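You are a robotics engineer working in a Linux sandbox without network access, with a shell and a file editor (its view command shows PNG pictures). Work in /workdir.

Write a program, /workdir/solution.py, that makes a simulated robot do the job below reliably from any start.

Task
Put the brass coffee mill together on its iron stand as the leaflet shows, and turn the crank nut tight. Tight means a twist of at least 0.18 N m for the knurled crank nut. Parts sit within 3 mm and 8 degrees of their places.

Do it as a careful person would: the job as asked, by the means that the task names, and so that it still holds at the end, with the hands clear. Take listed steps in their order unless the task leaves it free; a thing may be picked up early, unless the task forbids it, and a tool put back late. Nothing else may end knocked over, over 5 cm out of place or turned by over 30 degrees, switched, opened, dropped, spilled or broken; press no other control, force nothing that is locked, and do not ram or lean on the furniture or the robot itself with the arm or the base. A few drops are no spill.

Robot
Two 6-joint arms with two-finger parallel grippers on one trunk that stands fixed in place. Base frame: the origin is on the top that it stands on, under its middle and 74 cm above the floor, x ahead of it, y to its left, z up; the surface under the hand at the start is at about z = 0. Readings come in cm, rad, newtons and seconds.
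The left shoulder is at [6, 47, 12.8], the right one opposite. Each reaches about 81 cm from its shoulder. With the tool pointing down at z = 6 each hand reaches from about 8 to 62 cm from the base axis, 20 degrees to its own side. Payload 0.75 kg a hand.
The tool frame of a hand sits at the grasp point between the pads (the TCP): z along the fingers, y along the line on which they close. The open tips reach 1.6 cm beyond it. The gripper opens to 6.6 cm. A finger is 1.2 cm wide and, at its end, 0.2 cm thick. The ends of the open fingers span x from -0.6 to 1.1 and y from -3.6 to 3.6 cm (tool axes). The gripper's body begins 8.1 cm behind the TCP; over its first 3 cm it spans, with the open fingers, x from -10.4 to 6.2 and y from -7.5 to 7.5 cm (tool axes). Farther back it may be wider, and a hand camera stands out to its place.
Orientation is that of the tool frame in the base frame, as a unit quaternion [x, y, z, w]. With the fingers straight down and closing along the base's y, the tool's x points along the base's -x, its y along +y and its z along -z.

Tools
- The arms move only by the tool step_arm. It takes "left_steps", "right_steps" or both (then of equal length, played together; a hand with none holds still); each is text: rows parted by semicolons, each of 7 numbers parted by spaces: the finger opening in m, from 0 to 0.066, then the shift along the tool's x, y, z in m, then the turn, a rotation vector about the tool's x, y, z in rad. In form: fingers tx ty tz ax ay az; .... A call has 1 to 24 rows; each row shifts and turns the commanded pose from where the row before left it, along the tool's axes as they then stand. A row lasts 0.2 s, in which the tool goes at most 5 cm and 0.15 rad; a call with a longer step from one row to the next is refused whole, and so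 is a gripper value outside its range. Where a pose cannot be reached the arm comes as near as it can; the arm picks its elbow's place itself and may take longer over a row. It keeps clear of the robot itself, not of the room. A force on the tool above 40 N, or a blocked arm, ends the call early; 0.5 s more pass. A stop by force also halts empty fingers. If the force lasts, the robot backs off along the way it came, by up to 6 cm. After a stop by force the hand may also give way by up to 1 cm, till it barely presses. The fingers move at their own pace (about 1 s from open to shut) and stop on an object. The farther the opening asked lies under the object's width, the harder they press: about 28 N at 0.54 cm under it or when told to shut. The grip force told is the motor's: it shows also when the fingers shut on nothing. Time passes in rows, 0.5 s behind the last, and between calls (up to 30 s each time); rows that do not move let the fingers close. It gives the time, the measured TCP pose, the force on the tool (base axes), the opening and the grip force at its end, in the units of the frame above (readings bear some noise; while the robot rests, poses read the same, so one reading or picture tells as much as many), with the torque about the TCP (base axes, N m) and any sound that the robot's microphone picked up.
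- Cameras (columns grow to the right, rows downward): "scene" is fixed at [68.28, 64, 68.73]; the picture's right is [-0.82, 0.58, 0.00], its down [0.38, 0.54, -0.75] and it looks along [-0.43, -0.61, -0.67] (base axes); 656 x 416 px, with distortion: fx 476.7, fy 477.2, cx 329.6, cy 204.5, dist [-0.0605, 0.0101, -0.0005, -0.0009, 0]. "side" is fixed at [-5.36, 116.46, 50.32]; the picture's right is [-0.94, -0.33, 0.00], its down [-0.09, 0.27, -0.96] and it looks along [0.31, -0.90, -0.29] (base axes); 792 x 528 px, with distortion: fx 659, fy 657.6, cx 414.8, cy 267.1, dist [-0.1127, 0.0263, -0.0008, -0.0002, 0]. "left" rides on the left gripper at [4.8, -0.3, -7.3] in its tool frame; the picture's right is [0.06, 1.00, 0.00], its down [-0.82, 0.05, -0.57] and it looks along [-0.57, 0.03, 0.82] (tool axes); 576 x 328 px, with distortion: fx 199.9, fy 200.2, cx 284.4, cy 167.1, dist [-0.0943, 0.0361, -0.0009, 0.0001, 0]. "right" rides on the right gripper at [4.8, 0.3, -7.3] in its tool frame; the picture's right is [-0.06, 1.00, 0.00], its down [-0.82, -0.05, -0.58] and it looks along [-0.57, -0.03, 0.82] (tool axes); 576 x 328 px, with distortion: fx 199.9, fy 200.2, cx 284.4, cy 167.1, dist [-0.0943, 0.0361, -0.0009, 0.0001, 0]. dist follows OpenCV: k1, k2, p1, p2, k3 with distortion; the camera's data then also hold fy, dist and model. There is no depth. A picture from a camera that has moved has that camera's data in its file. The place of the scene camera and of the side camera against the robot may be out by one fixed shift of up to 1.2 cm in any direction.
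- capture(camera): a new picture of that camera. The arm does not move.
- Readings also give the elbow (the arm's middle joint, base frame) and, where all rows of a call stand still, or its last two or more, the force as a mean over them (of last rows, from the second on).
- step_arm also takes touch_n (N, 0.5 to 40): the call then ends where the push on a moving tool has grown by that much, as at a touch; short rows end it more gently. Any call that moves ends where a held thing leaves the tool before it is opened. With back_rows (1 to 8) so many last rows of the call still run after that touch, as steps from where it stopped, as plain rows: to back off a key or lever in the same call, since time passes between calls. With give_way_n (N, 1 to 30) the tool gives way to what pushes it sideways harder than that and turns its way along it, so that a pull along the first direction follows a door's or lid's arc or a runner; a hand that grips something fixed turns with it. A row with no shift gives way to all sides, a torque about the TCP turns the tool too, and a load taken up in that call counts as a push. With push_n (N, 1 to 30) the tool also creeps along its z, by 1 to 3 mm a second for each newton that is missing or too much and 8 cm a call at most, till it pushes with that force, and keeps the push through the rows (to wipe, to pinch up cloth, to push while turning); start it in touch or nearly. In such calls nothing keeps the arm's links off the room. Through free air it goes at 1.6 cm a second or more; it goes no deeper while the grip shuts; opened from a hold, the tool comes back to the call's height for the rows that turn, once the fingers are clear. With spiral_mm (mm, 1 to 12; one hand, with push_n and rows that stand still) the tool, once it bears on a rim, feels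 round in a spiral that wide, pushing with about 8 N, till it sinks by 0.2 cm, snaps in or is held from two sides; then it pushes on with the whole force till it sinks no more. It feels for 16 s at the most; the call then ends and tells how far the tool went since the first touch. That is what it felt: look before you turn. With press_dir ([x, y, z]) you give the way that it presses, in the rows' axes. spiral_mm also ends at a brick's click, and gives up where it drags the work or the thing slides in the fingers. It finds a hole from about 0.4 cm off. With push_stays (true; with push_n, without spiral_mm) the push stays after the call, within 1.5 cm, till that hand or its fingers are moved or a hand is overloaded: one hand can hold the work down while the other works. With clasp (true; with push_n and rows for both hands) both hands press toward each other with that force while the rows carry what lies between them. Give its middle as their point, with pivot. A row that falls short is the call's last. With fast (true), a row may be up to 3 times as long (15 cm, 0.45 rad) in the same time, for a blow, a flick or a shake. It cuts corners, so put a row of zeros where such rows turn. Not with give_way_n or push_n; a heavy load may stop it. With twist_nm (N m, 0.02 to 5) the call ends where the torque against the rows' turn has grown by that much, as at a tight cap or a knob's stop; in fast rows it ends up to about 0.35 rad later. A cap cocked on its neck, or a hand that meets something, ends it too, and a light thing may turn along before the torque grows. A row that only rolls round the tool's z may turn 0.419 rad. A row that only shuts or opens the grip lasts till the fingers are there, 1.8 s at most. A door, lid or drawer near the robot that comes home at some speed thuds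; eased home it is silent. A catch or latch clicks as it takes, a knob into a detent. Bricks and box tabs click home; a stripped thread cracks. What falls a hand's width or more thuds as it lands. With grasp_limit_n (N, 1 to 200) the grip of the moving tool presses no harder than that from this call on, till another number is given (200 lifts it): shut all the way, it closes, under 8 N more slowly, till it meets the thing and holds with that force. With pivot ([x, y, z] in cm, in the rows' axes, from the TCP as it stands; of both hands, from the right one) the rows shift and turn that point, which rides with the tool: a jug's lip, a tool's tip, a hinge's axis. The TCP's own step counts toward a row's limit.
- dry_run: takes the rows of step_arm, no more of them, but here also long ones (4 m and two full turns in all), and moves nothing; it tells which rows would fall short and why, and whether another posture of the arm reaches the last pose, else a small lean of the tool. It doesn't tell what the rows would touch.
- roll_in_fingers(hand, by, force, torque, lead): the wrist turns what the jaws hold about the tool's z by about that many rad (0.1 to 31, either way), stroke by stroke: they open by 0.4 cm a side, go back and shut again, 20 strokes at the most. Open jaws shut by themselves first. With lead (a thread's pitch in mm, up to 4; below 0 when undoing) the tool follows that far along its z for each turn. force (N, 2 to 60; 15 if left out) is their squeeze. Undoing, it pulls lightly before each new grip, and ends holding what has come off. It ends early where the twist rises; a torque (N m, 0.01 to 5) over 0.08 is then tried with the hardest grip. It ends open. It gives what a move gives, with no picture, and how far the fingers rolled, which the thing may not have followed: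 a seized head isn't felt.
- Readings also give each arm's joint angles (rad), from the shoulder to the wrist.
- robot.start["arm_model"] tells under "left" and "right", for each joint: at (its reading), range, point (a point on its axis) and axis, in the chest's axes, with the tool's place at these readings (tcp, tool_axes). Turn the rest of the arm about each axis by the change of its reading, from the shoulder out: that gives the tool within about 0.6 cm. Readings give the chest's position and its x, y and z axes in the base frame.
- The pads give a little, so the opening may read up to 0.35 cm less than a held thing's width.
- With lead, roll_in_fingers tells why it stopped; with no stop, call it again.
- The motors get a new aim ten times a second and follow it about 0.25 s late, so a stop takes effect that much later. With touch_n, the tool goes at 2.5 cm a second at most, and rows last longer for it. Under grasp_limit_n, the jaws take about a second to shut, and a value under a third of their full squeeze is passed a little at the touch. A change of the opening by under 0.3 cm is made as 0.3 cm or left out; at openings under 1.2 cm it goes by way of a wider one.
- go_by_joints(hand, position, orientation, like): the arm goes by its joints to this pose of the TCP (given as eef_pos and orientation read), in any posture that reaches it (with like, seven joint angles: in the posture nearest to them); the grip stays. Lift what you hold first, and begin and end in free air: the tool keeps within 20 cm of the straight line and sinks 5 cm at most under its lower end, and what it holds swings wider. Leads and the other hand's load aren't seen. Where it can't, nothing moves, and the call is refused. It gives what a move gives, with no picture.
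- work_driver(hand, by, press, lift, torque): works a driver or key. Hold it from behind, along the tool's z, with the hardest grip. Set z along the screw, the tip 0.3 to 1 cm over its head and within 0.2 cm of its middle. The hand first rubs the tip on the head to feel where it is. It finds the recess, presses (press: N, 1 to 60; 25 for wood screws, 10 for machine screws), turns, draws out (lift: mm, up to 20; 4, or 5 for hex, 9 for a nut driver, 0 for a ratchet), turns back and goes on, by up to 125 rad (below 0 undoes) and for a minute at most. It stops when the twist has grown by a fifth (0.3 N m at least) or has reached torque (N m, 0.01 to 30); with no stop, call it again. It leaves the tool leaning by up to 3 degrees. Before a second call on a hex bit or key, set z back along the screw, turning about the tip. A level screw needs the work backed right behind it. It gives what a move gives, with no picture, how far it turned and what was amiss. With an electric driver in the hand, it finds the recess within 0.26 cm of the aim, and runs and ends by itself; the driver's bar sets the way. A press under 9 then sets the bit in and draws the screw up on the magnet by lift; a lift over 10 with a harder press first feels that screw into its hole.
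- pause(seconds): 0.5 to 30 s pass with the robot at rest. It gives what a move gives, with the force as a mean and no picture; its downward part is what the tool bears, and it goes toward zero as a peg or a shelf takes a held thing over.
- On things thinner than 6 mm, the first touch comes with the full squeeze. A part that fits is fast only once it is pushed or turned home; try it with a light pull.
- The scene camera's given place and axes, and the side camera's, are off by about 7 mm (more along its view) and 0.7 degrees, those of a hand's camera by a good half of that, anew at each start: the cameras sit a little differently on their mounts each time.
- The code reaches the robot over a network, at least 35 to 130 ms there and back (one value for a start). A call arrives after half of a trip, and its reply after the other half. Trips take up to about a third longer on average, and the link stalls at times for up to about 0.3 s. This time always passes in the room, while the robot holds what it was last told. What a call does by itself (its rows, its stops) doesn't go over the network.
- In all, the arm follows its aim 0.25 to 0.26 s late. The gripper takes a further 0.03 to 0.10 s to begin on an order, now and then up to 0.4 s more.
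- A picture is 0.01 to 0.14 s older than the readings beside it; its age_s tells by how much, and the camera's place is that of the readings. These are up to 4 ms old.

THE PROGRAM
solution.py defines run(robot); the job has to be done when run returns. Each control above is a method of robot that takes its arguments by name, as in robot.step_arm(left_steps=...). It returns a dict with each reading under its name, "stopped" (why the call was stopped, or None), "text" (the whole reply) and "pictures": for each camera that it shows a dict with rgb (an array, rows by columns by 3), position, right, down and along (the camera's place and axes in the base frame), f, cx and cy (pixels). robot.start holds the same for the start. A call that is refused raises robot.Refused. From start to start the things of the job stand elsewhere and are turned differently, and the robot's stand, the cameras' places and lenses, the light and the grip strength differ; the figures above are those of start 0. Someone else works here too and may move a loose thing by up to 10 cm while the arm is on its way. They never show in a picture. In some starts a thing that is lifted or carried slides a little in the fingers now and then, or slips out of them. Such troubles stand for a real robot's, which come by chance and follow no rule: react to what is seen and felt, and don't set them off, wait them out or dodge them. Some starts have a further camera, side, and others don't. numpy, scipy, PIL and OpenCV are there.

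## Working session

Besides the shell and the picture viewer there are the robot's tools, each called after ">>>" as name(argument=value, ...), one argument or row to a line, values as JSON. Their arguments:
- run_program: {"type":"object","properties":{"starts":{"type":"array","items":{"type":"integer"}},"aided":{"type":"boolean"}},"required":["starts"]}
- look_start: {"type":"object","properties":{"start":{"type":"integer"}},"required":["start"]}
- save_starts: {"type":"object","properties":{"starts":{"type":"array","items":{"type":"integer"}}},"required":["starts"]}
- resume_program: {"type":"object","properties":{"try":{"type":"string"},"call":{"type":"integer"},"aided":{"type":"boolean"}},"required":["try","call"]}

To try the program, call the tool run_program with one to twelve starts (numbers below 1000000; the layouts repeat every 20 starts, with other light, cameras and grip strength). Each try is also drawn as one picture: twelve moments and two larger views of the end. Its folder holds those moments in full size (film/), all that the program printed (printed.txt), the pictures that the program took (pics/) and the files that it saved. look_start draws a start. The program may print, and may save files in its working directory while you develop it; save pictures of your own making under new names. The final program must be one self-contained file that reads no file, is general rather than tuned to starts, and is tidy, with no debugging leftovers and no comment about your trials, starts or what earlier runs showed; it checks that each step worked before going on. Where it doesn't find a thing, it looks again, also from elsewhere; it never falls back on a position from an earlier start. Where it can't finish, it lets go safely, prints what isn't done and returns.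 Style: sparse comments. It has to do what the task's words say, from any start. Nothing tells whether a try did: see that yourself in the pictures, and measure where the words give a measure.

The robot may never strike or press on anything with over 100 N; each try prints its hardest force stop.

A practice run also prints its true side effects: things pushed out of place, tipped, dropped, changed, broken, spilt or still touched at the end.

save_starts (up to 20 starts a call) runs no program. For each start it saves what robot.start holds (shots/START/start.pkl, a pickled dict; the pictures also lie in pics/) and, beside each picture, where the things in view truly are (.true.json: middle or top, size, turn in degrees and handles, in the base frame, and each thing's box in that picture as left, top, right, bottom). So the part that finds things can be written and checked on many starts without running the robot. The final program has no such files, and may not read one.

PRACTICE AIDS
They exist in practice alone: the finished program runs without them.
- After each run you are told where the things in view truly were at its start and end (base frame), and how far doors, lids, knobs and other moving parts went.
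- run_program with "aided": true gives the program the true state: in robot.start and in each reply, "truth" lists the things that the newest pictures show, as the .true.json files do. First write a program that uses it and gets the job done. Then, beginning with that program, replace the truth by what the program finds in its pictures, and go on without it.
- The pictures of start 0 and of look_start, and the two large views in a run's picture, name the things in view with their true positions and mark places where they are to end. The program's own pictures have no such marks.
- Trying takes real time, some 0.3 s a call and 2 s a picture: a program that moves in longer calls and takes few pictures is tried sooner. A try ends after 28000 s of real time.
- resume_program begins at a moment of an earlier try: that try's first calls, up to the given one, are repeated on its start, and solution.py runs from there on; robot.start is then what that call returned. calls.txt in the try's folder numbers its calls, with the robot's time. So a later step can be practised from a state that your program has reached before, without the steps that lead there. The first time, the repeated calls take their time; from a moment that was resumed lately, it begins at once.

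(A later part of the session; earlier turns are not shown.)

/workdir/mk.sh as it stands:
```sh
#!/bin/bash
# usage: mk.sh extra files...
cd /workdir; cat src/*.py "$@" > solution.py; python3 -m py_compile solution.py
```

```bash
    'nut': Step(19.0, [('crank', TIP, 0.15)], 0.85, (10, 0, 20, 30), 2.6),
}
OUT_OF_REACH = 30


def grip_pose(name, yaw, lean):
    """The tool's pose in a part's frame, with the fingertips clear of what the part stands on."""
    height = max(STEPS[name].grip_height, 0.12 + 0.5 * np.cos(lean) + 0.55 * np.sin(lean))
    return pose(height * UP, attitude(yaw, lean)) @ pose(-PAD)


class Builder:
    """Takes the parts one by one and puts them on the tower."""

    def __init__(self, scout):
        self.scout, self.room, self.map, self.stack = scout, scout.room, scout.map, scout.room.stack
        self.square = 0.0

    def holding(self, arm, hold, foot, turn=0.0):
        """The tool's pose that holds a part upright at this point, the crank in line with the spindle's square."""
        yaw = self.square + turn if arm.part == 'crank' else arm.azimuth(foot) - facing(hold[:3, :3].T)
        return pose(foot, rot_z(yaw)) @ inv(hold)

    def postures(self, arm, name, hold):
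        """The arm's joint angles as it takes a part down to its seat."""
        heights = np.linspace(STEPS[name].hover, STEPS[name].seat, 3)
        return [arm.joints(self.holding(arm, hold, apply(self.room.stand, h * UP))) for h in heights]

    def placing_cost(self, arm, name, hold):
        return min(OUT_OF_REACH, max(strain(q) for q in self.postures(arm, name, hold)))

    def grip_cost(self, arm, name, G):
        cost = (strain(arm.joints(G)) + strain(arm.joints(backed(G, 6)))) / 2
        if cost < np.inf:
            P = np.vstack([apply(backed(G, d), gripper(STEPS[name].opening).skin) for d in (0, 3, 6)])
            room = self.room.distance(P, [name]).min()
            cost += 1.5 * max(0, 2.2 - room) ** 2 + 40 * max(0, 0.4 - room)
            cost += 30 * max(0, 0.05 - self.room.above_floor(P).min())
        return cost

    def choose_grip(self, name, T):
        """The cost, the arm and the grip that are best for a part that lies at T."""
        options, leans = [], STEPS[name].leans
        for arm, lean in itertools.product(self.room.arms, leans):
            placing = self.placing_cost(arm, name, inv(grip_pose(name, 0, lean * DEG))) + abs(lean - leans[0]) / 15
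            for yaw in range(0, 360, 180 if name == 'crank' else 15):
                grip = grip_pose(name, yaw * DEG, lean * DEG)
                options.append((self.grip_cost(arm, name, T @ grip) + placing, arm, grip))
        return min(options, key=lambda option: option[0])

    def aim_crank(self, arm):
        """Of the four ways that the crank fits, takes one that the arm can manage and that leaves the nut free."""
        options = []
        for self.square in self.square + np.arange(4) * np.pi / 2:
            self.stack['crank'] = pose(STEPS['crank'].seat * UP, rot_z(self.square))
            nut = self.choose_grip('nut', self.map.spots['nut'].T)[0] if 'nut' in self.map.spots else 0
            options.append((self.placing_cost(arm, 'crank', arm.hold) + min(nut, 20), self.square))
            del self.stack['crank']
        self.square = min(options)[1]

    def take(self, name):
        """Picks a part up; returns the arm that holds it."""
        self.scout.search([name])
        if name not in self.map.spots:
            raise Trouble('the %s is nowhere to be seen' % name)
        spot, step = self.map.spots[name], STEPS[name]
        cost, arm, grip = self.choose_grip(name, spot.T)
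        note('grip', name, arm.side, 'lean %.0f' % (np.arccos(-grip[2, 2]) / DEG), 'cost %.1f' % cost, arm.joints(spot.T @ grip))  # DEV
        if cost == np.inf:
            raise Trouble('the %s is out of reach' % name)
        busy = [arm.joints(backed(spot.T @ grip, d)) for d in (0, 6)] + self.postures(arm, name, inv(grip))
        self.scout.watch(self.room.other(arm), step.watch_height, busy)
        arm.opening = step.opening
        self.room.go(arm, backed(spot.T @ grip, 6))
        flat = spot.floor is not None or name == 'spindle'
        for shift, back in ((0.4, 2.0), (0.2, 0.0)):
            spot.T = self.scout.sight(arm, name, spot.T, shift, 0.015 if flat else shift / 4)
            arm.settle(backed(spot.T @ grip, back), PAD, 0.08 + back / 10, 0.12 + back / 5)
        note_grasp(arm, name, spot.T @ grip)  # DEV
        arm.jaws(0)
        if abs(arm.width + 0.15 - step.width) > 0.45:
            arm.let_go(step.opening)
            raise Lost(name, spot.T[:3, 3])
        if name == 'spindle' and self.room.holder is None:
            self.room.holder = spot.T
        self.map.vacate(name)
        arm.part, arm.hold, arm.grip_width = name, inv(arm.tool) @ spot.T, arm.width
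        arm.follow([arm.nearest(raised(arm.tool, dz)) for dz in (0.8, 1.6, 2.6, 4.0)])
        view = arm.look()
        found = best_fit(view, SHAPES[name], arm.tool @ arm.hold, spread_of(name, 0.2, 0.05), held=True)
        overlay(view, [found])  # DEV
        note('held', name, arm.width, (inv(arm.tool) @ found.T - arm.hold)[:3, 3], 'tilt %.0f score %.2f' % (tilt(found.T) / DEG, found.score), tstr(name))  # DEV
        if found.score > 0.4:
            arm.hold = inv(arm.tool) @ found.T
        if name == 'crank':
            self.aim_crank(arm)
        return arm

    def set_down(self, arm):
        """Puts the held part where both hands can get at it, or the spindle back in its holder."""
        name, room, options = arm.part, self.room, []
        places = apply(room.board, [(x, y, BOARD_TOP) for x in range(-10, 11, 2) for y in range(-24, 25, 2)])
        for foot in [room.holder[:3, 3]] if name == 'spindle' else places:
            T = pose(foot, rot_z(arm.azimuth(foot) - facing(arm.hold[:3, :3].T)))
            P = apply(T, BULK[name].skin)
            cost = 2 * max(0, 5 - room.distance(P, [name]).min()) + 0.1 * norm(foot[:2] - (25, 0))
            cost += 10 * (room.above_floor(P).max() > SIZE[name][1] + 0.1)
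            options.append((cost + min(OUT_OF_REACH, self.grip_cost(arm, name, T @ inv(arm.hold))), T))
        T = min(options, key=lambda option: option[0])[1]
        room.park(room.other(arm))
        room.go(arm, raised(T, 4) @ inv(arm.hold))
        arm.settle(raised(T, 1.6) @ inv(arm.hold), arm.hold[:3, 3], 0.05, 0.2)
        arm.lower(arm.hold[:3, 3], 2.2)
        self.map.spots[name] = Spot(name, arm.tool @ arm.hold)
        arm.let_go(STEPS[name].opening)

    def align(self, gauge, mate, height, allowance, attempt):
        """Brings the held part over its mate, just above this height; returns the point to aim its foot at."""
        arm = gauge.arm
        aside = level(2.4 * attempt) * 0.03 * attempt * (attempt > 1)
        turn = 7 * DEG * ((attempt + 1) // 2) * (-1) ** attempt
        for tries in range(8):
            part, target = gauge(arm.tool @ arm.hold, mate, height)
            miss = part[:3, 3] - target - aside
            over = np.clip(miss[2], 0.55, min(0.6 + norm(miss[:2]), 2.0))
            goal = self.holding(arm, arm.hold, target + aside + over * UP, turn)
            skew = norm(rotvec(goal[:3, :3] @ arm.tool[:3, :3].T))
            close = norm(miss[:2]) < allowance + 0.02 * tries and 0.22 < miss[2] < 0.7 + 3 * allowance
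            if close and skew < (2.5 + 0.5 * tries) * DEG:
                return target + aside
            if strain(arm.joints(goal)) == np.inf:
                break
            arm.settle(goal, arm.hold[:3, 3], 0.06 + 0.1 * norm(miss[:2]), 0.2 + 0.1 * norm(miss[:2]))
        raise Trouble('the %s cannot be lined up' % gauge.name)

    def thread(self, gauge, gate, end, last):
        """Takes the held part through a gate and down to the height end."""
        arm, (mate, height, allowance) = gauge.arm, gate
        for attempt in range(7):
            mouth = self.align(gauge, mate, height, allowance, attempt)
            foot = height + (arm.tool @ arm.hold)[2, 3] - mouth[2]
            for again in range(3):
                foot -= arm.lower(arm.hold[:3, 3], foot - end, mouth)
                note('lowered to %.2f of %.2f' % (foot, end))  # DEV
                if foot < end + 0.25 and not last:
                    return
                part, mouth = gauge(arm.tool @ arm.hold, mate, height)
                miss = part[:3, 3] - mouth
                foot = height + miss[2]
                # A part that is well in sinks the rest of the way by itself, once the fingers are off it.
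                if foot < min(end + (0.8 if again and last else 0.3), height - 0.05) and norm(miss[:2]) < 0.25:
                    return
                if miss[2] > -0.25:
                    break
                arm.settle(self.holding(arm, arm.hold, mouth + miss[2] * UP), arm.hold[:3, 3], 0.05, 0.3)
        raise Trouble('the %s does not go on' % gauge.name)

    def put_on(self, arm):
        name, step = arm.part, STEPS[arm.part]
        hover = apply(self.room.stand, step.hover * UP)
        if norm((arm.tool @ arm.hold)[:2, 3] - hover[:2]) > 2:
            self.room.go(arm, self.holding(arm, arm.hold, hover - 4 * level(arm.azimuth(hover))))
        self.scout.watch(self.room.other(arm), step.watch_height, self.postures(arm, name, arm.hold))
        gauge = Gauge(self.room, arm, name)
        ends = [min(low[1] + 0.6, high[1] - 0.5) for high, low in zip(step.gates, step.gates[1:])] + [step.seat]
        try:
            for gate, end in zip(step.gates, ends):
                if end == step.seat or (arm.tool @ arm.hold)[2, 3] - self.room.stand[2, 3] > gate[1] - 0.4:
                    self.thread(gauge, gate, end, end == step.seat)
            part = arm.tool @ arm.hold
        except Lost as lost:
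            if lost.name != name:
                raise
            part = pose(apply(gauge.towers[arm], step.seat * UP), (arm.tool @ arm.hold)[:3, :3])
        arm.let_go(step.opening)
        self.check_seat(gauge, part)

    def check_seat(self, gauge, part):
        name, step = gauge.name, STEPS[gauge.name]
        part, seat = gauge(part, step.gates[-1][0], step.seat)
        miss = part[:3, 3] - seat
        if gauge.score < 0.42 or miss[2] < -0.45:
            raise Lost(name, seat)
        if norm(miss[:2]) > 0.35 or miss[2] > 0.4 or tilt(part) > (14 if name in ('crank', 'nut') else 6) * DEG:
            self.map.spots[name] = Spot(name, part)
            raise Trouble('the %s is not on its seat' % name)
        self.stack[name] = pose([*(inv(gauge.tower) @ part)[:2, 3], step.seat], part[:3, :3])

    def add(self, name):
        self.scout.search(['stand'])
        if 'stand' not in self.map.spots:
            raise Trouble('the stand is nowhere to be seen')
        arm = next((arm for arm in self.room.arms if arm.part == name), None) or self.take(name)
        if self.placing_cost(arm, name, arm.hold) == OUT_OF_REACH:
            self.set_down(arm)
            raise Trouble('the %s has to be taken with another grip' % name)
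        self.put_on(arm)
        if name == 'cover':
            self.square = self.scout.find_square(arm)


E
cat > src/j_nut.py <<'E'
# ---------------------------------------------------------------- tightening the nut

TWIST = 0.27  # N m, with some to spare over the 0.18 that is asked
NUT_OPENING = 4.0


class Tightener:
    """One hand turns the nut, stroke by stroke, while the other bars the crank's way so that the spindle stays."""

    def __init__(self, scout):
        self.scout, self.room = scout, scout.room
        self.nut = (self.room.stand @ self.room.stack['nut'])[:3, 3]
        self.arm = min(self.room.arms, key=lambda arm: norm(arm.shoulder - self.nut))
        self.lean, self.yaws = self.sweep()
        self.idle = []

    def on_nut(self, yaw, lean=None):
        """The tool's pose with the pads on the knurl and the fingertips just above the crank's hub."""
        return self.arm.over(self.nut + 0.55 * UP, self.lean if lean is None else lean, yaw / DEG) @ pose(-PAD)

    def sweep(self):
        """The hand's lean and the yaws that it can pass, clockwise, on the side away from the other hand."""
        sweeps, side = [], np.sign(self.arm.shoulder[1])
        for lean in (0, 4, 8, 12, 16, 20, 25):
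            yaws = [0.0]
            for step, count in ((0.14 * side, 15), (-0.14 * side, 3)):
                for yaw in step * np.arange(1, count + 1):
                    q = self.arm.joints(self.on_nut(yaw, lean))
                    if strain(q) == np.inf or q[2] < 0.58:
                        break
                    yaws.append(yaw)
            sweeps.append((min(np.ptp(yaws), 2.0) - lean / 25, lean, sorted(yaws, reverse=True)))
        return max(sweeps)[1:]

    def brace(self):
        """Puts the other hand's shut fingers on the circle of the crank's knob."""
        arm, room, options = self.arm, self.room, []
        post, axis = room.other(arm), apply(room.stand, 19.4 * UP)
        swept = np.vstack([arm.skin(arm.joints(self.on_nut(yaw))) for yaw in self.yaws])
        post.opening = 0.0
        for turn, lean in itertools.product((90, 75, 105, 60, 120, 45), (48, 55, 40)):
            way = arm.azimuth(axis) - np.sign(arm.shoulder[1]) * turn * DEG
            point = axis + 7.3 * level(way)
            T = post.over(point, lean, wrap(way + np.pi - post.azimuth(point)) / 2 / DEG) @ pose((-PAD[0], 0, 0))
            free = min(room.distance(post.skin(post.joints(backed(T, d)))).min() for d in (0, 2, 4))
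            tight = max(0, 2 - room.from_arm(post, post.joints(T), swept).min()) + 5 * max(0, 1.5 - free)
            options.append((strain(post.joints(T)) + abs(turn - 90) / 30 + abs(lean - 48) / 10 + 2 * tight, T))
        T = min(options, key=lambda option: option[0])[1]
        note('post', post.joints(T), 'cost %.1f' % min(o[0] for o in options))  # DEV
        room.go(post, backed(T, 4), False)
        post.settle(T, PAD, 0.2, 0.2)

    def roll(self, yaws, **options):
        """Turns the hand from the first of these yaws through the others, about its pads; returns how far it got."""
        arm, start = self.arm, facing(self.arm.tool)
        steps = [arm.joints(self.on_nut(yaw) @ pose((PAD[0], 0, 0))) for yaw in yaws]
        path, pads = [arm.q + q - steps[0] for q in steps[1:]], apply(arm.tool, PAD)
        arm.follow([q + arm.wrist_step(q, PAD, pads - apply(arm.true_chain(q)[0], PAD)) for q in path], **options)
        asked = yaws[-1] - yaws[0]
        return yaws[0] + asked / 2 + wrap(facing(arm.tool) - start - asked / 2)

    def grip(self, yaw, depth):
        """Looks at the nut between the open fingers, centres them on it and shuts them."""
        arm, view = self.arm, self.arm.look()
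        found = best_fit(view, SHAPES['nut'], pose(self.nut), spread_of('nut', 0.2, 0.02, 0.15), held=True)
        overlay(view, [found])  # DEV
        if found.score < 0.4:
            raise Lost('nut', self.nut)
        self.nut = np.r_[apply(found.T, 0.7 * UP)[:2], (found.T[2, 3] + self.nut[2]) / 2]
        arm.settle(self.on_nut(yaw), PAD, 0.07, depth, 3 * DEG)
        arm.jaws(0)
        note('nut', found.T[:3, 3], '%.2f' % found.score, apply(arm.tool, PAD) - self.nut - 0.55 * UP, arm.width, tstr('nut'), 'crank', TRUTH.get('crank', {}).get('yaw'))  # DEV

    def spin(self):
        """A whole stroke, for a nut that runs freely; returns the yaw at its end and the twist that it met."""
        yaw = self.roll(self.yaws, twist_nm=0.14)
        if self.arm.reply['stopped']:
            return yaw, 0.14
        self.idle.append(self.arm.twist)
        return yaw, self.arm.twist - self.friction

    def press(self, yaw):
        """Turns on in small steps, reading the twist after each; returns the yaw at the end and that twist."""
        twist, end, log = 0.0, max(yaw - 1.1, self.yaws[-1]), []
        while twist < TWIST and yaw > end + 0.03 and self.arm.width > 1.5:
            step = np.clip((TWIST - twist) / 1.6, 0.035, 0.14)
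            yaw = min(self.roll([yaw, yaw - step]), yaw - 0.2 * step)
            twist = self.arm.twist - self.friction
            log.append('%.0f:%.2f' % (yaw / DEG, twist))  # DEV
        note('press', ' '.join(log), self.arm.width, apply(self.arm.tool, PAD) - self.nut)  # DEV
        if self.arm.width < 1.5:
            return yaw, 0.1
        return self.roll([yaw, yaw + 0.01 + 0.45 * max(twist, 0)]), twist

    @property
    def friction(self):
        """What the wrist reads while the nut runs freely."""
        return float(np.median(self.idle[:9])) if self.idle else 0.1

    def run(self):
        arm, room, yaws = self.arm, self.room, self.yaws
        note('sweep', arm.side, self.lean, yaws[0], yaws[-1])  # DEV
        room.park(room.other(arm))
        arm.opening = NUT_OPENING
        room.go(arm, backed(self.on_nut(yaws[len(yaws) // 2]), 3))
        self.brace()
        arm.follow(arm.line(backed(self.on_nut(yaws[0]), 3), 3))
        self.nut = self.scout.sight(arm, 'nut', pose(self.nut), 0.4, 0.02)[:3, 3]
        arm.settle(raised(self.on_nut(yaws[0]), 0.2), PAD, 0.15, 0.2)
        # The last strokes are made with the jaws closing along the push that the barred crank puts on the nut.
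        firm_start = np.clip(np.sign(arm.shoulder[1]) * np.pi / 2 + 0.45, min(yaws[-1] + 1.1, yaws[0]), yaws[0])
        firm, start, turned, reached = False, yaws[0], 0.0, 0
        while reached < 2:
            if turned > 26 * np.pi:
                raise Trouble('the nut does not get tight')
            self.grip(start, 0.12 if firm else 0.25)
            yaw, twist = self.press(start) if firm else self.spin()
            turned += max(start - yaw, 0.5)
            note('stroke %.0f total %.0f twist %.2f friction %.2f' % ((start - yaw) / DEG, turned / DEG, twist, self.friction), arm.width)  # DEV
            reached = reached + 1 if twist >= TWIST else 0
            arm.jaws(NUT_OPENING)
            firm = twist > (0.05 if firm else 0.08)
            start = firm_start if firm else yaws[0]
            if reached < 2:
                self.roll(np.linspace(yaw, start, 2 + int(abs(start - yaw) / 0.4)), fast=True)
        arm.let_go(NUT_OPENING + 0.6)
        room.other(arm).let_go(0)


E
cat > src/k_run.py <<'E'
# ---------------------------------------------------------------- the job

class Job:
    def __init__(self, robot):
        self.room = Room([Arm(robot, 'left'), Arm(robot, 'right')])
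        self.scout = Scout(self.room)
        self.builder = Builder(self.scout)
        self.tight = False

    @property
    def missing(self):
        return [name for name in STEPS if name not in self.room.stack]

    def recover(self, trouble):
        """Frees the empty hands, and looks for a part that has gone from its place."""
        for arm in self.room.arms:
            if not arm.part and arm.opening < 6.6:
                arm.let_go(min(6.6, arm.grip_width + 2))
        if isinstance(trouble, Lost):
            if trouble.name != 'stand':
                self.room.stack.pop(trouble.name, None)
            self.room.map.vacate(trouble.name)
            self.scout.search([trouble.name], near=trouble.place)

    def run(self):
        self.scout.survey()
        setbacks, trouble = collections.Counter(), None
        while not self.tight:
            try:
                if trouble:
                    self.recover(trouble)
                checkpoint(self, (self.missing + ['tighten'])[0])  # DEV
                if self.missing:
                    self.builder.add(self.missing[0])
                else:
                    Tightener(self.scout).run()
                    self.tight = True
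                trouble = None
            except Trouble as error:
                trouble = error
                print('Setback:', trouble)
                note('setback')  # DEV
                setbacks[len(self.missing)] += 1
                if setbacks[len(self.missing)] > 5:
                    raise
        checkpoint(self, 'end')  # DEV

    def withdraw(self):
        """Sets down what is still held and takes both hands clear."""
        for arm in sorted(self.room.arms, key=lambda arm: not arm.part):
            try:
                if arm.part:
                    self.builder.set_down(arm)
                self.room.park(arm)
            except Trouble as trouble:
                print('Not done:', trouble)


def run(robot):
    job = Job(robot)
    try:
        job.run()
        print('The mill is put together and its nut is tight.')
    except (Trouble, robot.Refused) as trouble:
        print('Not done:', ', '.join(['put on the ' + name for name in job.missing] + ['tighten the nut']), '-', trouble)
    job.withdraw()
E
python3 - <<'E'
p='/workdir/src/a_geom.py'; s=open(p).read()
s=s.replace("import copy\n","import collections\nimport copy\n")
s=s.replace('''    return rot_z(yaw) @ rot_y(np.pi - lean)
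''','''    return rot_z(yaw) @ rot_y(np.pi - lean)


def facing(R):
    """The way that a tool with these axes leans out."""
    return np.arctan2(R[1, 1], R[0, 1]) - np.pi / 2
''')
open(p,'w').write(s)
p='/workdir/src/d_arm.py'; s=open(p).read()
s=s.replace('''    def look(self):''','''    def let_go(self, opening):
        self.part = None
        self.jaws(opening)
        self.follow([self.nearest(backed(self.tool, d)) for d in (1, 2, 3, 4)])

    def look(self):''')
open(p,'w').write(s)
p='/workdir/src/f_room.py'; s=open(p).read()
s=s.replace('''    def things(self):''','''    @property
    def loose(self):
        """The stand, and the parts that are neither on it nor in a hand."""
        return ['stand'] + [name for name in SHAPES if name not in [*self.stack, *(arm.part for arm in self.arms)]]

    def things(self):''')
open(p,'w').write(s)
p='/workdir/dev/devlib.py'; s=open(p).read()
a=s.index("def checkpoint(job, name):"); b=s.index("MOVES = []")
s=s[:a]+'''def checkpoint(job, name):
    arms = job.room.arms; keep = [(a.view.img, a.reply) for a in arms]
    for a in arms: a.view.img, a.reply = None, {k: v for k, v in a.reply.items() if k != 'pictures'}
    with open('state_%s_%d.pkl' % (name, SPY[0].n), 'wb') as f: Pick(f).dump((job, TRUTH, SPY[0].n))
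    for a, (i, r) in zip(arms, keep): a.view.img, a.reply = i, r
    note('CHECKPOINT', name, 't %.0f cpu %.0f' % (SPY[0].t, time.process_time()))
'''+s[b:]
s=s.replace("""TRUTH.update(truth); job.survey = lambda: None
            _Job.survey = lambda s: None; del job.survey
""","""TRUTH.update(truth)
            Scout.survey = lambda s: None
""")
s=s.replace("    if name == STOP_AT: raise Enough()","    if name == STOP_AT or SPY[0].n > MAX_CALLS: raise Enough()").replace("RESUME, STOP_AT = None, None","RESUME, STOP_AT, MAX_CALLS = None, None, 1300")
s=s.replace("""            if name == 'capture':""","""            if s.n > MAX_CALLS + 100: raise Enough()
            if name == 'capture':""")
s=s.replace("""        print('END calls""","""        print('\\n' * 0 + '.' * 1500 + '\\nEND calls""") if False else s
open(p,'w').write(s)
p='/workdir/dev/env.py'; s=open(p).read()
s=s.replace("open(rundir(k) + '/state_%s.pkl' % name, 'rb')","open(sorted(glob.glob(rundir(k) + '/state_%s*.pkl' % name))[0], 'rb')")
open(p,'w').write(s)
E
cat > dev/plan1.py <<'E'
exec(open('/workdir/dev/env.py').read())
LAY = pickle.load(open('/workdir/dev/layouts.pkl', 'rb'))
STAT = dict(rows=0, minc=9)
def play(s, aims, **o):
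    s.aim = s.q = np.array(aims[-1]); STAT['rows'] += len(aims); s.width = s.grip_width if s.part else s.opening; return True
Arm.play = play
Arm.follow = lambda s, path, **o: play(s, path)
route0 = Room.route
def route(s, arm, goal):
    path = route0(s, arm, goal)
    if path is None: OUT.append('(noway)'); return None
    c = s.clearance(arm, [arm.q] + path)
    if c.min() < min(1.5, c[0] - .2, c[-1] - .2): OUT.append('(way %.1f)' % c.min())
    return path
Room.route = route
note = lambda *a: a[0] == 'post' and OUT.append(a[2])
def setup(k):
    job = Job(Fake(pickle.load(open('/workdir/shots/%d/start.pkl' % k, 'rb')))); lay = LAY[k]; room = job.room
    b = np.array(lay.get('white prep board', dict(centre=[22, 2, 0]))['centre']) * [1, 1, 0]; room.board = pose(b)
    for n in SHAPES:
        t = lay[n]; d = np.array(t['centre']) - b; out = np.array([np.sign(d[0]), 0, 0]) if abs(d[0]) - 15 > abs(d[1]) - 30 else np.array([0, np.sign(d[1]), 0])
        room.map.spots[n] = Spot(n, tpose(n, lay, UP * np.cos(t['tilt'] * DEG) + out * np.sin(t['tilt'] * DEG)))
    for a in room.arms: a.q = a.joints(a.at_side(20, 38, 26, 0)); a.opening = 6.6
    job.builder.square = (k * 23 % 90) * DEG
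    return job
def plan(job):
    room, B = job.room, job.builder
    for n, step in STEPS.items():
        try:
            T = room.map.spots[n].T; cost, arm, grip = B.choose_grip(n, T); other = room.other(arm)
            busy = [arm.joints(backed(T @ grip, d)) for d in (0, 6)] + B.postures(arm, n, inv(grip))
            w = job.scout.watch(other, step.watch_height, busy)
            OUT.append('%s:%s%.0f c%.0f%s' % (n[:3], arm.side[0].upper(), np.arccos(-grip[2, 2]) / DEG, cost, '' if w else ' P'))
            arm.opening = step.opening; room.go(arm, backed(T @ grip, 6)); arm.q = arm.nearest(raised(T @ grip, 3.5))
            room.map.spots.pop(n); arm.part, arm.hold, arm.grip_width, arm.width = n, inv(grip), step.width, step.width
            if n == 'spindle': room.holder = T
            if n == 'crank': B.aim_crank(arm); OUT.append('+%.0f' % B.placing_cost(arm, n, arm.hold))
            hover = apply(room.stand, step.hover * UP)
            room.go(arm, B.holding(arm, arm.hold, hover - 4 * level(arm.azimuth(hover))))
            if not job.scout.watch(other, step.watch_height, B.postures(arm, n, arm.hold)): OUT.append('NOWATCH')
            arm.q = B.postures(arm, n, arm.hold)[-1]; part = arm.tool @ arm.hold; arm.let_go(step.opening)
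            room.stack[n] = pose((0, 0, step.seat), part[:3, :3])
        except Trouble as e: OUT.append('FAIL %s %s' % (n, e)); return
    try:
        t = Tightener(job.scout); arm = t.arm; arm.opening = 4.0; OUT.append('sweep %s l%d %.1f %.1f' % (arm.side[0], t.lean, t.yaws[0], t.yaws[-1]))
        room.park(room.other(arm)); room.go(arm, backed(t.on_nut(t.yaws[len(t.yaws) // 2]), 3)); t.brace()
        arm.q = arm.joints(t.on_nut(t.yaws[-3])); arm.let_go(4.6); room.other(arm).let_go(0); job.withdraw()
    except Trouble as e: OUT.append('FAIL %s' % e)
if __name__ == '__main__':
  for k in map(int, sys.argv[1:]):
    t0 = time.time(); STAT['rows'] = 0; OUT = []
    plan(setup(k))
    print(k, ' '.join(OUT), 'rows', STAT['rows'], 'cpu %.0f' % (time.time() - t0))
E
(python3 dev/plan1.py $(seq 0 9) > /tmp/a1 2>&1 & python3 dev/plan1.py $(seq 10 19) > /tmp/a2 2>&1; wait); cat /tmp/a1 /tmp/a2
```

```text
0 cup:L20 c0 hou:L20 c0 spi:R32 c0 rin:R32 c1 P bar:R25 c0 bea:L20 c0 cov:R15 c0 cra:R15 c0 +1 nut:L20 c1 sweep r l12 0.4 -1.1 cost 2.9 rows 444 cpu 4
1 cup:L20 c0 hou:L20 c0 spi:R32 c0 rin:R32 c0 bar:L25 c0 bea:L20 c0 cov:R25 c1 cra:R25 c1 +1 nut:L20 c1 sweep l l8 1.1 -0.4 cost 1.6 rows 392 cpu 4
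2 cup:L20 c0 hou:L20 c0 spi:R32 c0 rin:R32 c1 bar:R25 c0 bea:L40 c3 cov:R15 c0 cra:R15 c0 +0 nut:R10 c0 sweep r l0 0.4 -2.1 cost 2.0 rows 408 cpu 4
3 cup:R20 c0 P hou:L20 c0 spi:R32 c0 rin:L32 c0 bar:R25 c0 bea:L20 c0 cov:R15 c0 cra:R15 c0 +0 nut:R10 c2 sweep r l0 0.4 -2.1 cost 2.6 rows 398 cpu 4
4 cup:L20 c0 hou:L10 c1 spi:L32 c0 rin:R32 c1 bar:L25 c0 bea:L20 c0 cov:R15 c0 cra:R15 c2 +0 nut:R10 c0 sweep l l0 2.1 -0.4 cost 3.5 rows 406 cpu 4
5 cup:L20 c0 hou:R20 c0 spi:R32 c0 rin:R32 c1 bar:R25 c0 bea:L20 c0 cov:R15 c0 cra:R15 c0 +0 nut:L20 c1 (way 1.4) sweep r l0 0.4 -2.1 cost 2.6 rows 425 cpu 4
6 cup:R20 c0 P hou:L20 c0 spi:R32 c0 rin:R32 c1 bar:R25 c0 bea:L20 c1 cov:R15 c0 cra:R15 c0 +0 nut:R10 c0 sweep r l0 0.4 -2.1 cost 3.2 rows 404 cpu 4
7 cup:L20 c0 hou:L20 c0 spi:R32 c0 rin:R32 c1 bar:R35 c1 bea:L40 c3 cov:R15 c0 cra:R15 c0 +1 nut:L30 c3 sweep r l0 0.4 -2.1 cost 2.0 rows 403 cpu 4
8 cup:L20 c0 hou:R20 c0 P spi:R32 c0 rin:R32 c1 bar:R35 c1 bea:L40 c3 cov:R15 c0 cra:R15 c0 +0 nut:R10 c0 sweep r l0 0.4 -2.1 cost 2.0 rows 419 cpu 4
9 cup:L20 c0 hou:L20 c0 spi:R32 c0 rin:L32 c0 bar:R35 c1 bea:L30 c2 cov:R15 c0 cra:R15 c0 +2 nut:L30 c2 sweep r l4 0.4 -1.3 cost 3.3 rows 418 cpu 4
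10 cup:L20 c0 hou:R20 c0 P spi:R32 c1 rin:R32 c1 bar:R25 c0 bea:L30 c1 cov:R5 c1 cra:R15 c1 +1 nut:R10 c0 sweep r l0 0.4 -2.1 cost 13.5 rows 430 cpu 4
11 cup:R20 c0 P hou:L10 c1 spi:L32 c0 rin:L32 c1 bar:L25 c0 bea:L20 c1 cov:R35 c6 cra:R15 c1 +0 nut:L10 c0 sweep l l0 2.1 -0.4 cost 5.0 rows 415 cpu 4
12 cup:L20 c0 hou:L20 c0 spi:R32 c0 rin:L32 c1 bar:R25 c0 bea:L20 c0 cov:R15 c0 cra:R15 c0 +0 nut:R10 c0 sweep r l0 0.4 -2.1 cost 3.0 rows 405 cpu 4
13 cup:L20 c0 hou:L20 c0 spi:R32 c0 rin:R32 c1 bar:R25 c0 bea:L40 c3 cov:R15 c0 cra:R35 c7 +0 nut:R20 c1 sweep r l0 0.4 -2.1 cost 2.0 rows 396 cpu 4
14 cup:L20 c0 hou:L20 c0 spi:L32 c0 rin:R32 c2 bar:R25 c0 bea:L30 c2 cov:R15 c0 cra:R15 c1 +1 nut:R10 c0 sweep r l0 0.4 -2.1 cost 17.6 rows 414 cpu 4
15 cup:L20 c0 hou:L20 c0 spi:R32 c0 rin:L32 c0 bar:L35 c2 bea:L30 c2 cov:R15 c0 cra:R15 c5 +0 nut:L30 c2 sweep r l0 0.4 -2.1 cost 2.1 rows 415 cpu 4
16 cup:R20 c0 P hou:L20 c0 spi:R32 c1 rin:R32 c2 bar:R25 c0 bea:L20 c1 cov:R35 c11 cra:R15 c0 +0 nut:R10 c0 (noway) sweep r l0 0.4 -2.1 cost 3.3 rows 439 cpu 5
17 cup:L20 c0 hou:L20 c0 spi:L32 c0 rin:L32 c1 bar:L25 c0 bea:L20 c0 cov:R15 c0 cra:R15 c0 +2 nut:R20 c1 sweep l l0 2.1 -0.4 cost 2.6 rows 381 cpu 4
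18 cup:L20 c0 hou:L20 c0 spi:R32 c0 rin:L32 c0 bar:R25 c0 bea:L20 c0 cov:R15 c0 cra:R15 c1 +0 nut:R10 c0 sweep r l0 0.4 -2.1 cost 2.6 rows 410 cpu 4
19 cup:L20 c1 hou:L20 c1 spi:L32 c0 rin:R32 c0 bar:L25 c0 bea:L20 c0 cov:R35 c3 cra:R25 c5 +0 nut:L10 c0 sweep l l0 2.1 -0.4 cost 2.8 rows 422 cpu 4
```

```bash
cd /workdir && ./mk.sh dev/devlib.py && wc -l src/*.py dev/devlib.py && python3 -c "import solution" && cat src/a_geom.py src/b_sizes.py
```

```text
  119 src/a_geom.py
  136 src/b_shapes.py
   47 src/b_sizes.py
  146 src/c_vision.py
  129 src/c_wdetect.py
  244 src/d_arm.py
  112 src/e_map.py
  128 src/f_room.py
  110 src/g_gauge.py
  143 src/h_job.py
  225 src/i_build.py
  129 src/j_nut.py
   66 src/k_run.py
   89 dev/devlib.py
 1823 total
"""Assembles the brass coffee mill on its stand and tightens the crank nut. Lengths are in cm."""
import collections
import copy
import functools
import itertools

import cv2
import numpy as np
from scipy.spatial.transform import Rotation

rng = np.random.default_rng(0)
UP = np.array([0.0, 0.0, 1.0])
DEG = np.pi / 180


class Trouble(Exception):
    """A step did not work out."""


class Lost(Trouble):
    """A part is not where it was, or no longer in the fingers."""

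    def __init__(self, name, place):
        super().__init__('the %s is not where it was' % name)
        self.name, self.place = name, place


# ---------------------------------------------------------------- geometry

def unit(v):
    return v / (np.linalg.norm(v, axis=-1, keepdims=True) + 1e-12)


def norm(v):
    return float(np.linalg.norm(v))


def wrap(a, period=2 * np.pi):
    return (a + period / 2) % period - period / 2


def rot(v):
    return cv2.Rodrigues(np.array(v, float))[0]


def rotvec(R):
    return Rotation.from_matrix(R).as_rotvec()


def rot_y(a):
    c, s = np.cos(a), np.sin(a)
    return np.array([[c, 0, s], [0, 1, 0], [-s, 0, c]])


def rot_z(a):
    c, s = np.cos(a), np.sin(a)
    return np.array([[c, -s, 0], [s, c, 0], [0, 0, 1]])


def pose(p=(0, 0, 0), R=np.eye(3)):
    T = np.eye(4)
    T[:3, :3], T[:3, 3] = R, p
    return T


def inv(T):
    return pose(-T[:3, :3].T @ T[:3, 3], T[:3, :3].T)


def apply(T, P):
    return np.asarray(P, float) @ T[:3, :3].T + T[:3, 3]


def raised(T, dz):
    return pose((0, 0, dz)) @ T


def backed(T, distance):
    return T @ pose((0, 0, -distance))


def nudged(T, d):
    """T shifted by d[:3] and turned about its own origin by d[3:]."""
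    return pose(T[:3, 3] + d[:3], rot(d[3:]) @ T[:3, :3])


def swing(a, b):
    """The shortest rotation that takes direction a to direction b."""
    k = np.cross(a, b)
    return rot(unit(k) * np.arctan2(norm(k), np.dot(a, b)))


def tilt(T):
    return float(np.arccos(np.clip(T[2, 2], -1, 1)))


def heading(T):
    R = swing(T[:3, 2], UP) @ T[:3, :3]
    return float(np.arctan2(R[1, 0], R[0, 0]))


def level(yaw):
    return np.array([np.cos(yaw), np.sin(yaw), 0.0])


def circle(count):
    return np.array([level(2 * np.pi * k / count) for k in range(count)])


def attitude(yaw, lean):
    """Tool axes with the fingers down, leaning out towards yaw, and closing on a level line."""
    return rot_z(yaw) @ rot_y(np.pi - lean)


def facing(R):
    """The way that a tool with these axes leans out."""
    return np.arctan2(R[1, 1], R[0, 1]) - np.pi / 2


# Each part's origin is the middle of its foot; the crank's is that of its hub, with its bar along x.
SHAPES = {
    'stand': Shape(Lathe([(0, 0), (5.5, 0), (5.5, 1.1), (5.2, 1.4), (3.5, 1.4), (3.2, 3.6), (2.8, 3.6), (2.65, 3.3),
                          (2.65, 1.4), (0, 1.4)], brass=False)),
    'cup': Shape(Lathe([(0, 0), (2.45, 0), (2.55, 0.1), (2.55, 4.8), (2.34, 4.8), (2.34, 0.3), (0, 0.3)])),
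    'housing': Shape(Lathe([(1.95, 0), (2.08, 0), (2.25, 0.3), (2.25, 0.8), (2.55, 0.8), (2.55, 2.6), (2.3, 2.6),
                            (2.3, 1.6), (1.95, 1)]),
                     Lathe([(0.55, 0), (1.2, 0), (1.2, 1.2), (0.65, 1.2), (0.55, 0.95)])),
    'spindle': Shape(Lathe([(0, 0), (0.45, 0), (0.45, 1), (1.4, 1), (1.4, 1.2), (0.7, 3.07), (0.5, 3.07), (0.5, 12),
                            (0.42, 12), (0.42, 12.85), (0.29, 12.85), (0.29, 13.55), (0.2, 13.7), (0, 13.7)],
                           brass=False)),
    'ring': Shape(Lathe([(1.5, 0), (2.12, 0), (2.2, 0.1), (2.2, 2.23), (2.1, 2.4), (1.7, 2.4)], brass=False)),
    'barrel': Shape(Lathe([(2.31, 0), (2.55, 0), (2.55, 7), (2.31, 7)])),
    'bearing': Shape(Lathe([(1.9, 0), (2.1, 0), (2.25, 0.3), (2.25, 0.6), (2.55, 0.6), (2.55, 1), (1.9, 1)]),
                     Lathe([(0.53, 0), (0.9, 0), (0.9, 2.6), (0.78, 2.8), (0.53, 2.8)])),
    'cover': Shape(Lathe([(1, 0), (2.55, 0), (2.55, 0.8), (2.39, 1.15), (1.98, 1.45), (1.15, 1.7), (0.95, 1.7)])),
    'crank': Shape(Lathe([(0, 0), (1.06, 0), (1.06, 0.95), (0, 0.95)]), Box((0.9, -0.57, 0), (7.75, 0.57, 0.32)),
                   Box((-0.36, -0.36, 0.94), (0.36, 0.36, 0.96), brass=False),
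                   Lathe([(0, 0.32), (0.64, 0.32), (0.98, 0.9), (0.98, 2.65), (0.6, 3.3), (0, 3.3)], (7.27, 0, 0))),
    'nut': Shape(Lathe([(0, 0), (0.9, 0), (0.9, 0.22), (1.3, 0.22), (1.3, 1.25), (0.9, 1.55), (0.45, 1.75), (0, 1.8)])),
}
SIZE = {'stand': (5.5, 3.6), 'cup': (2.55, 4.8), 'housing': (2.55, 2.6), 'spindle': (1.4, 13.7), 'ring': (2.2, 2.4),
        'barrel': (2.55, 7.0), 'bearing': (2.55, 2.8), 'cover': (2.55, 1.7), 'crank': (1.06, 3.3), 'nut': (1.3, 1.8)}

# A finger's outline as its camera sees it, in the tool frame with the jaws shut, and the rest of what it hides.
FINGER = np.array([(1.88, 2.57, -3.76), (0.86, 0.04, 1.63), (-0.11, -0.01, 1.5), (-2.6, 0.7, -5.07)])
FINGER_SHADE = np.array([(2.6, 4.5, -4.6), (-3.2, 1.0, -6.5), (-1.0, 6.0, -6.5)])
PAD = np.array([0.35, 0.0, 1.1])


@functools.lru_cache(None)
def gripper(width):
    """Boxes in the tool frame that enclose the gripper."""
    boxes = [Box((-2.6, -7.5, -10.5), (2.2, 7.5, -8.1)), Box((-10.4, -2.4, -14), (-2.6, 2.4, -10)),
             Box((2.2, -1.8, -10.5), (6.2, 1.8, -7.2)), Box((-3.6, -3.6, -23), (3.6, 3.6, -10.5))]
    for x0, x1, thick, z0, z1 in ((-0.3, 0.9, 0.4, 0.7, 1.6), (-0.9, 1.3, 1.1, -0.8, 0.7),
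                                  (-1.7, 1.7, 2.0, -2.8, -0.8), (-2.8, 2.4, 3.0, -8.1, -2.8)):
        boxes += [Box((x0, y, z0), (x1, y + thick, z1)) for y in (width / 2, -width / 2 - thick)]
    return Shape(*boxes)


# Plain solids that enclose each part, for keeping clear of it.
BULK = {name: Shape(Drum(*size)) for name, size in SIZE.items()}
BULK.update(stand=Shape(Drum(5.5, 1.4), Drum(3.5, 3.6)), spindle=Shape(Drum(1.4, 3), Drum(0.5, 13.7)),
            crank=Shape(Drum(1.06, 0.95), Box((0.9, -0.57, 0), (7.3, 0.57, 0.32)), Drum(1, 3.3, 7.27)))
```

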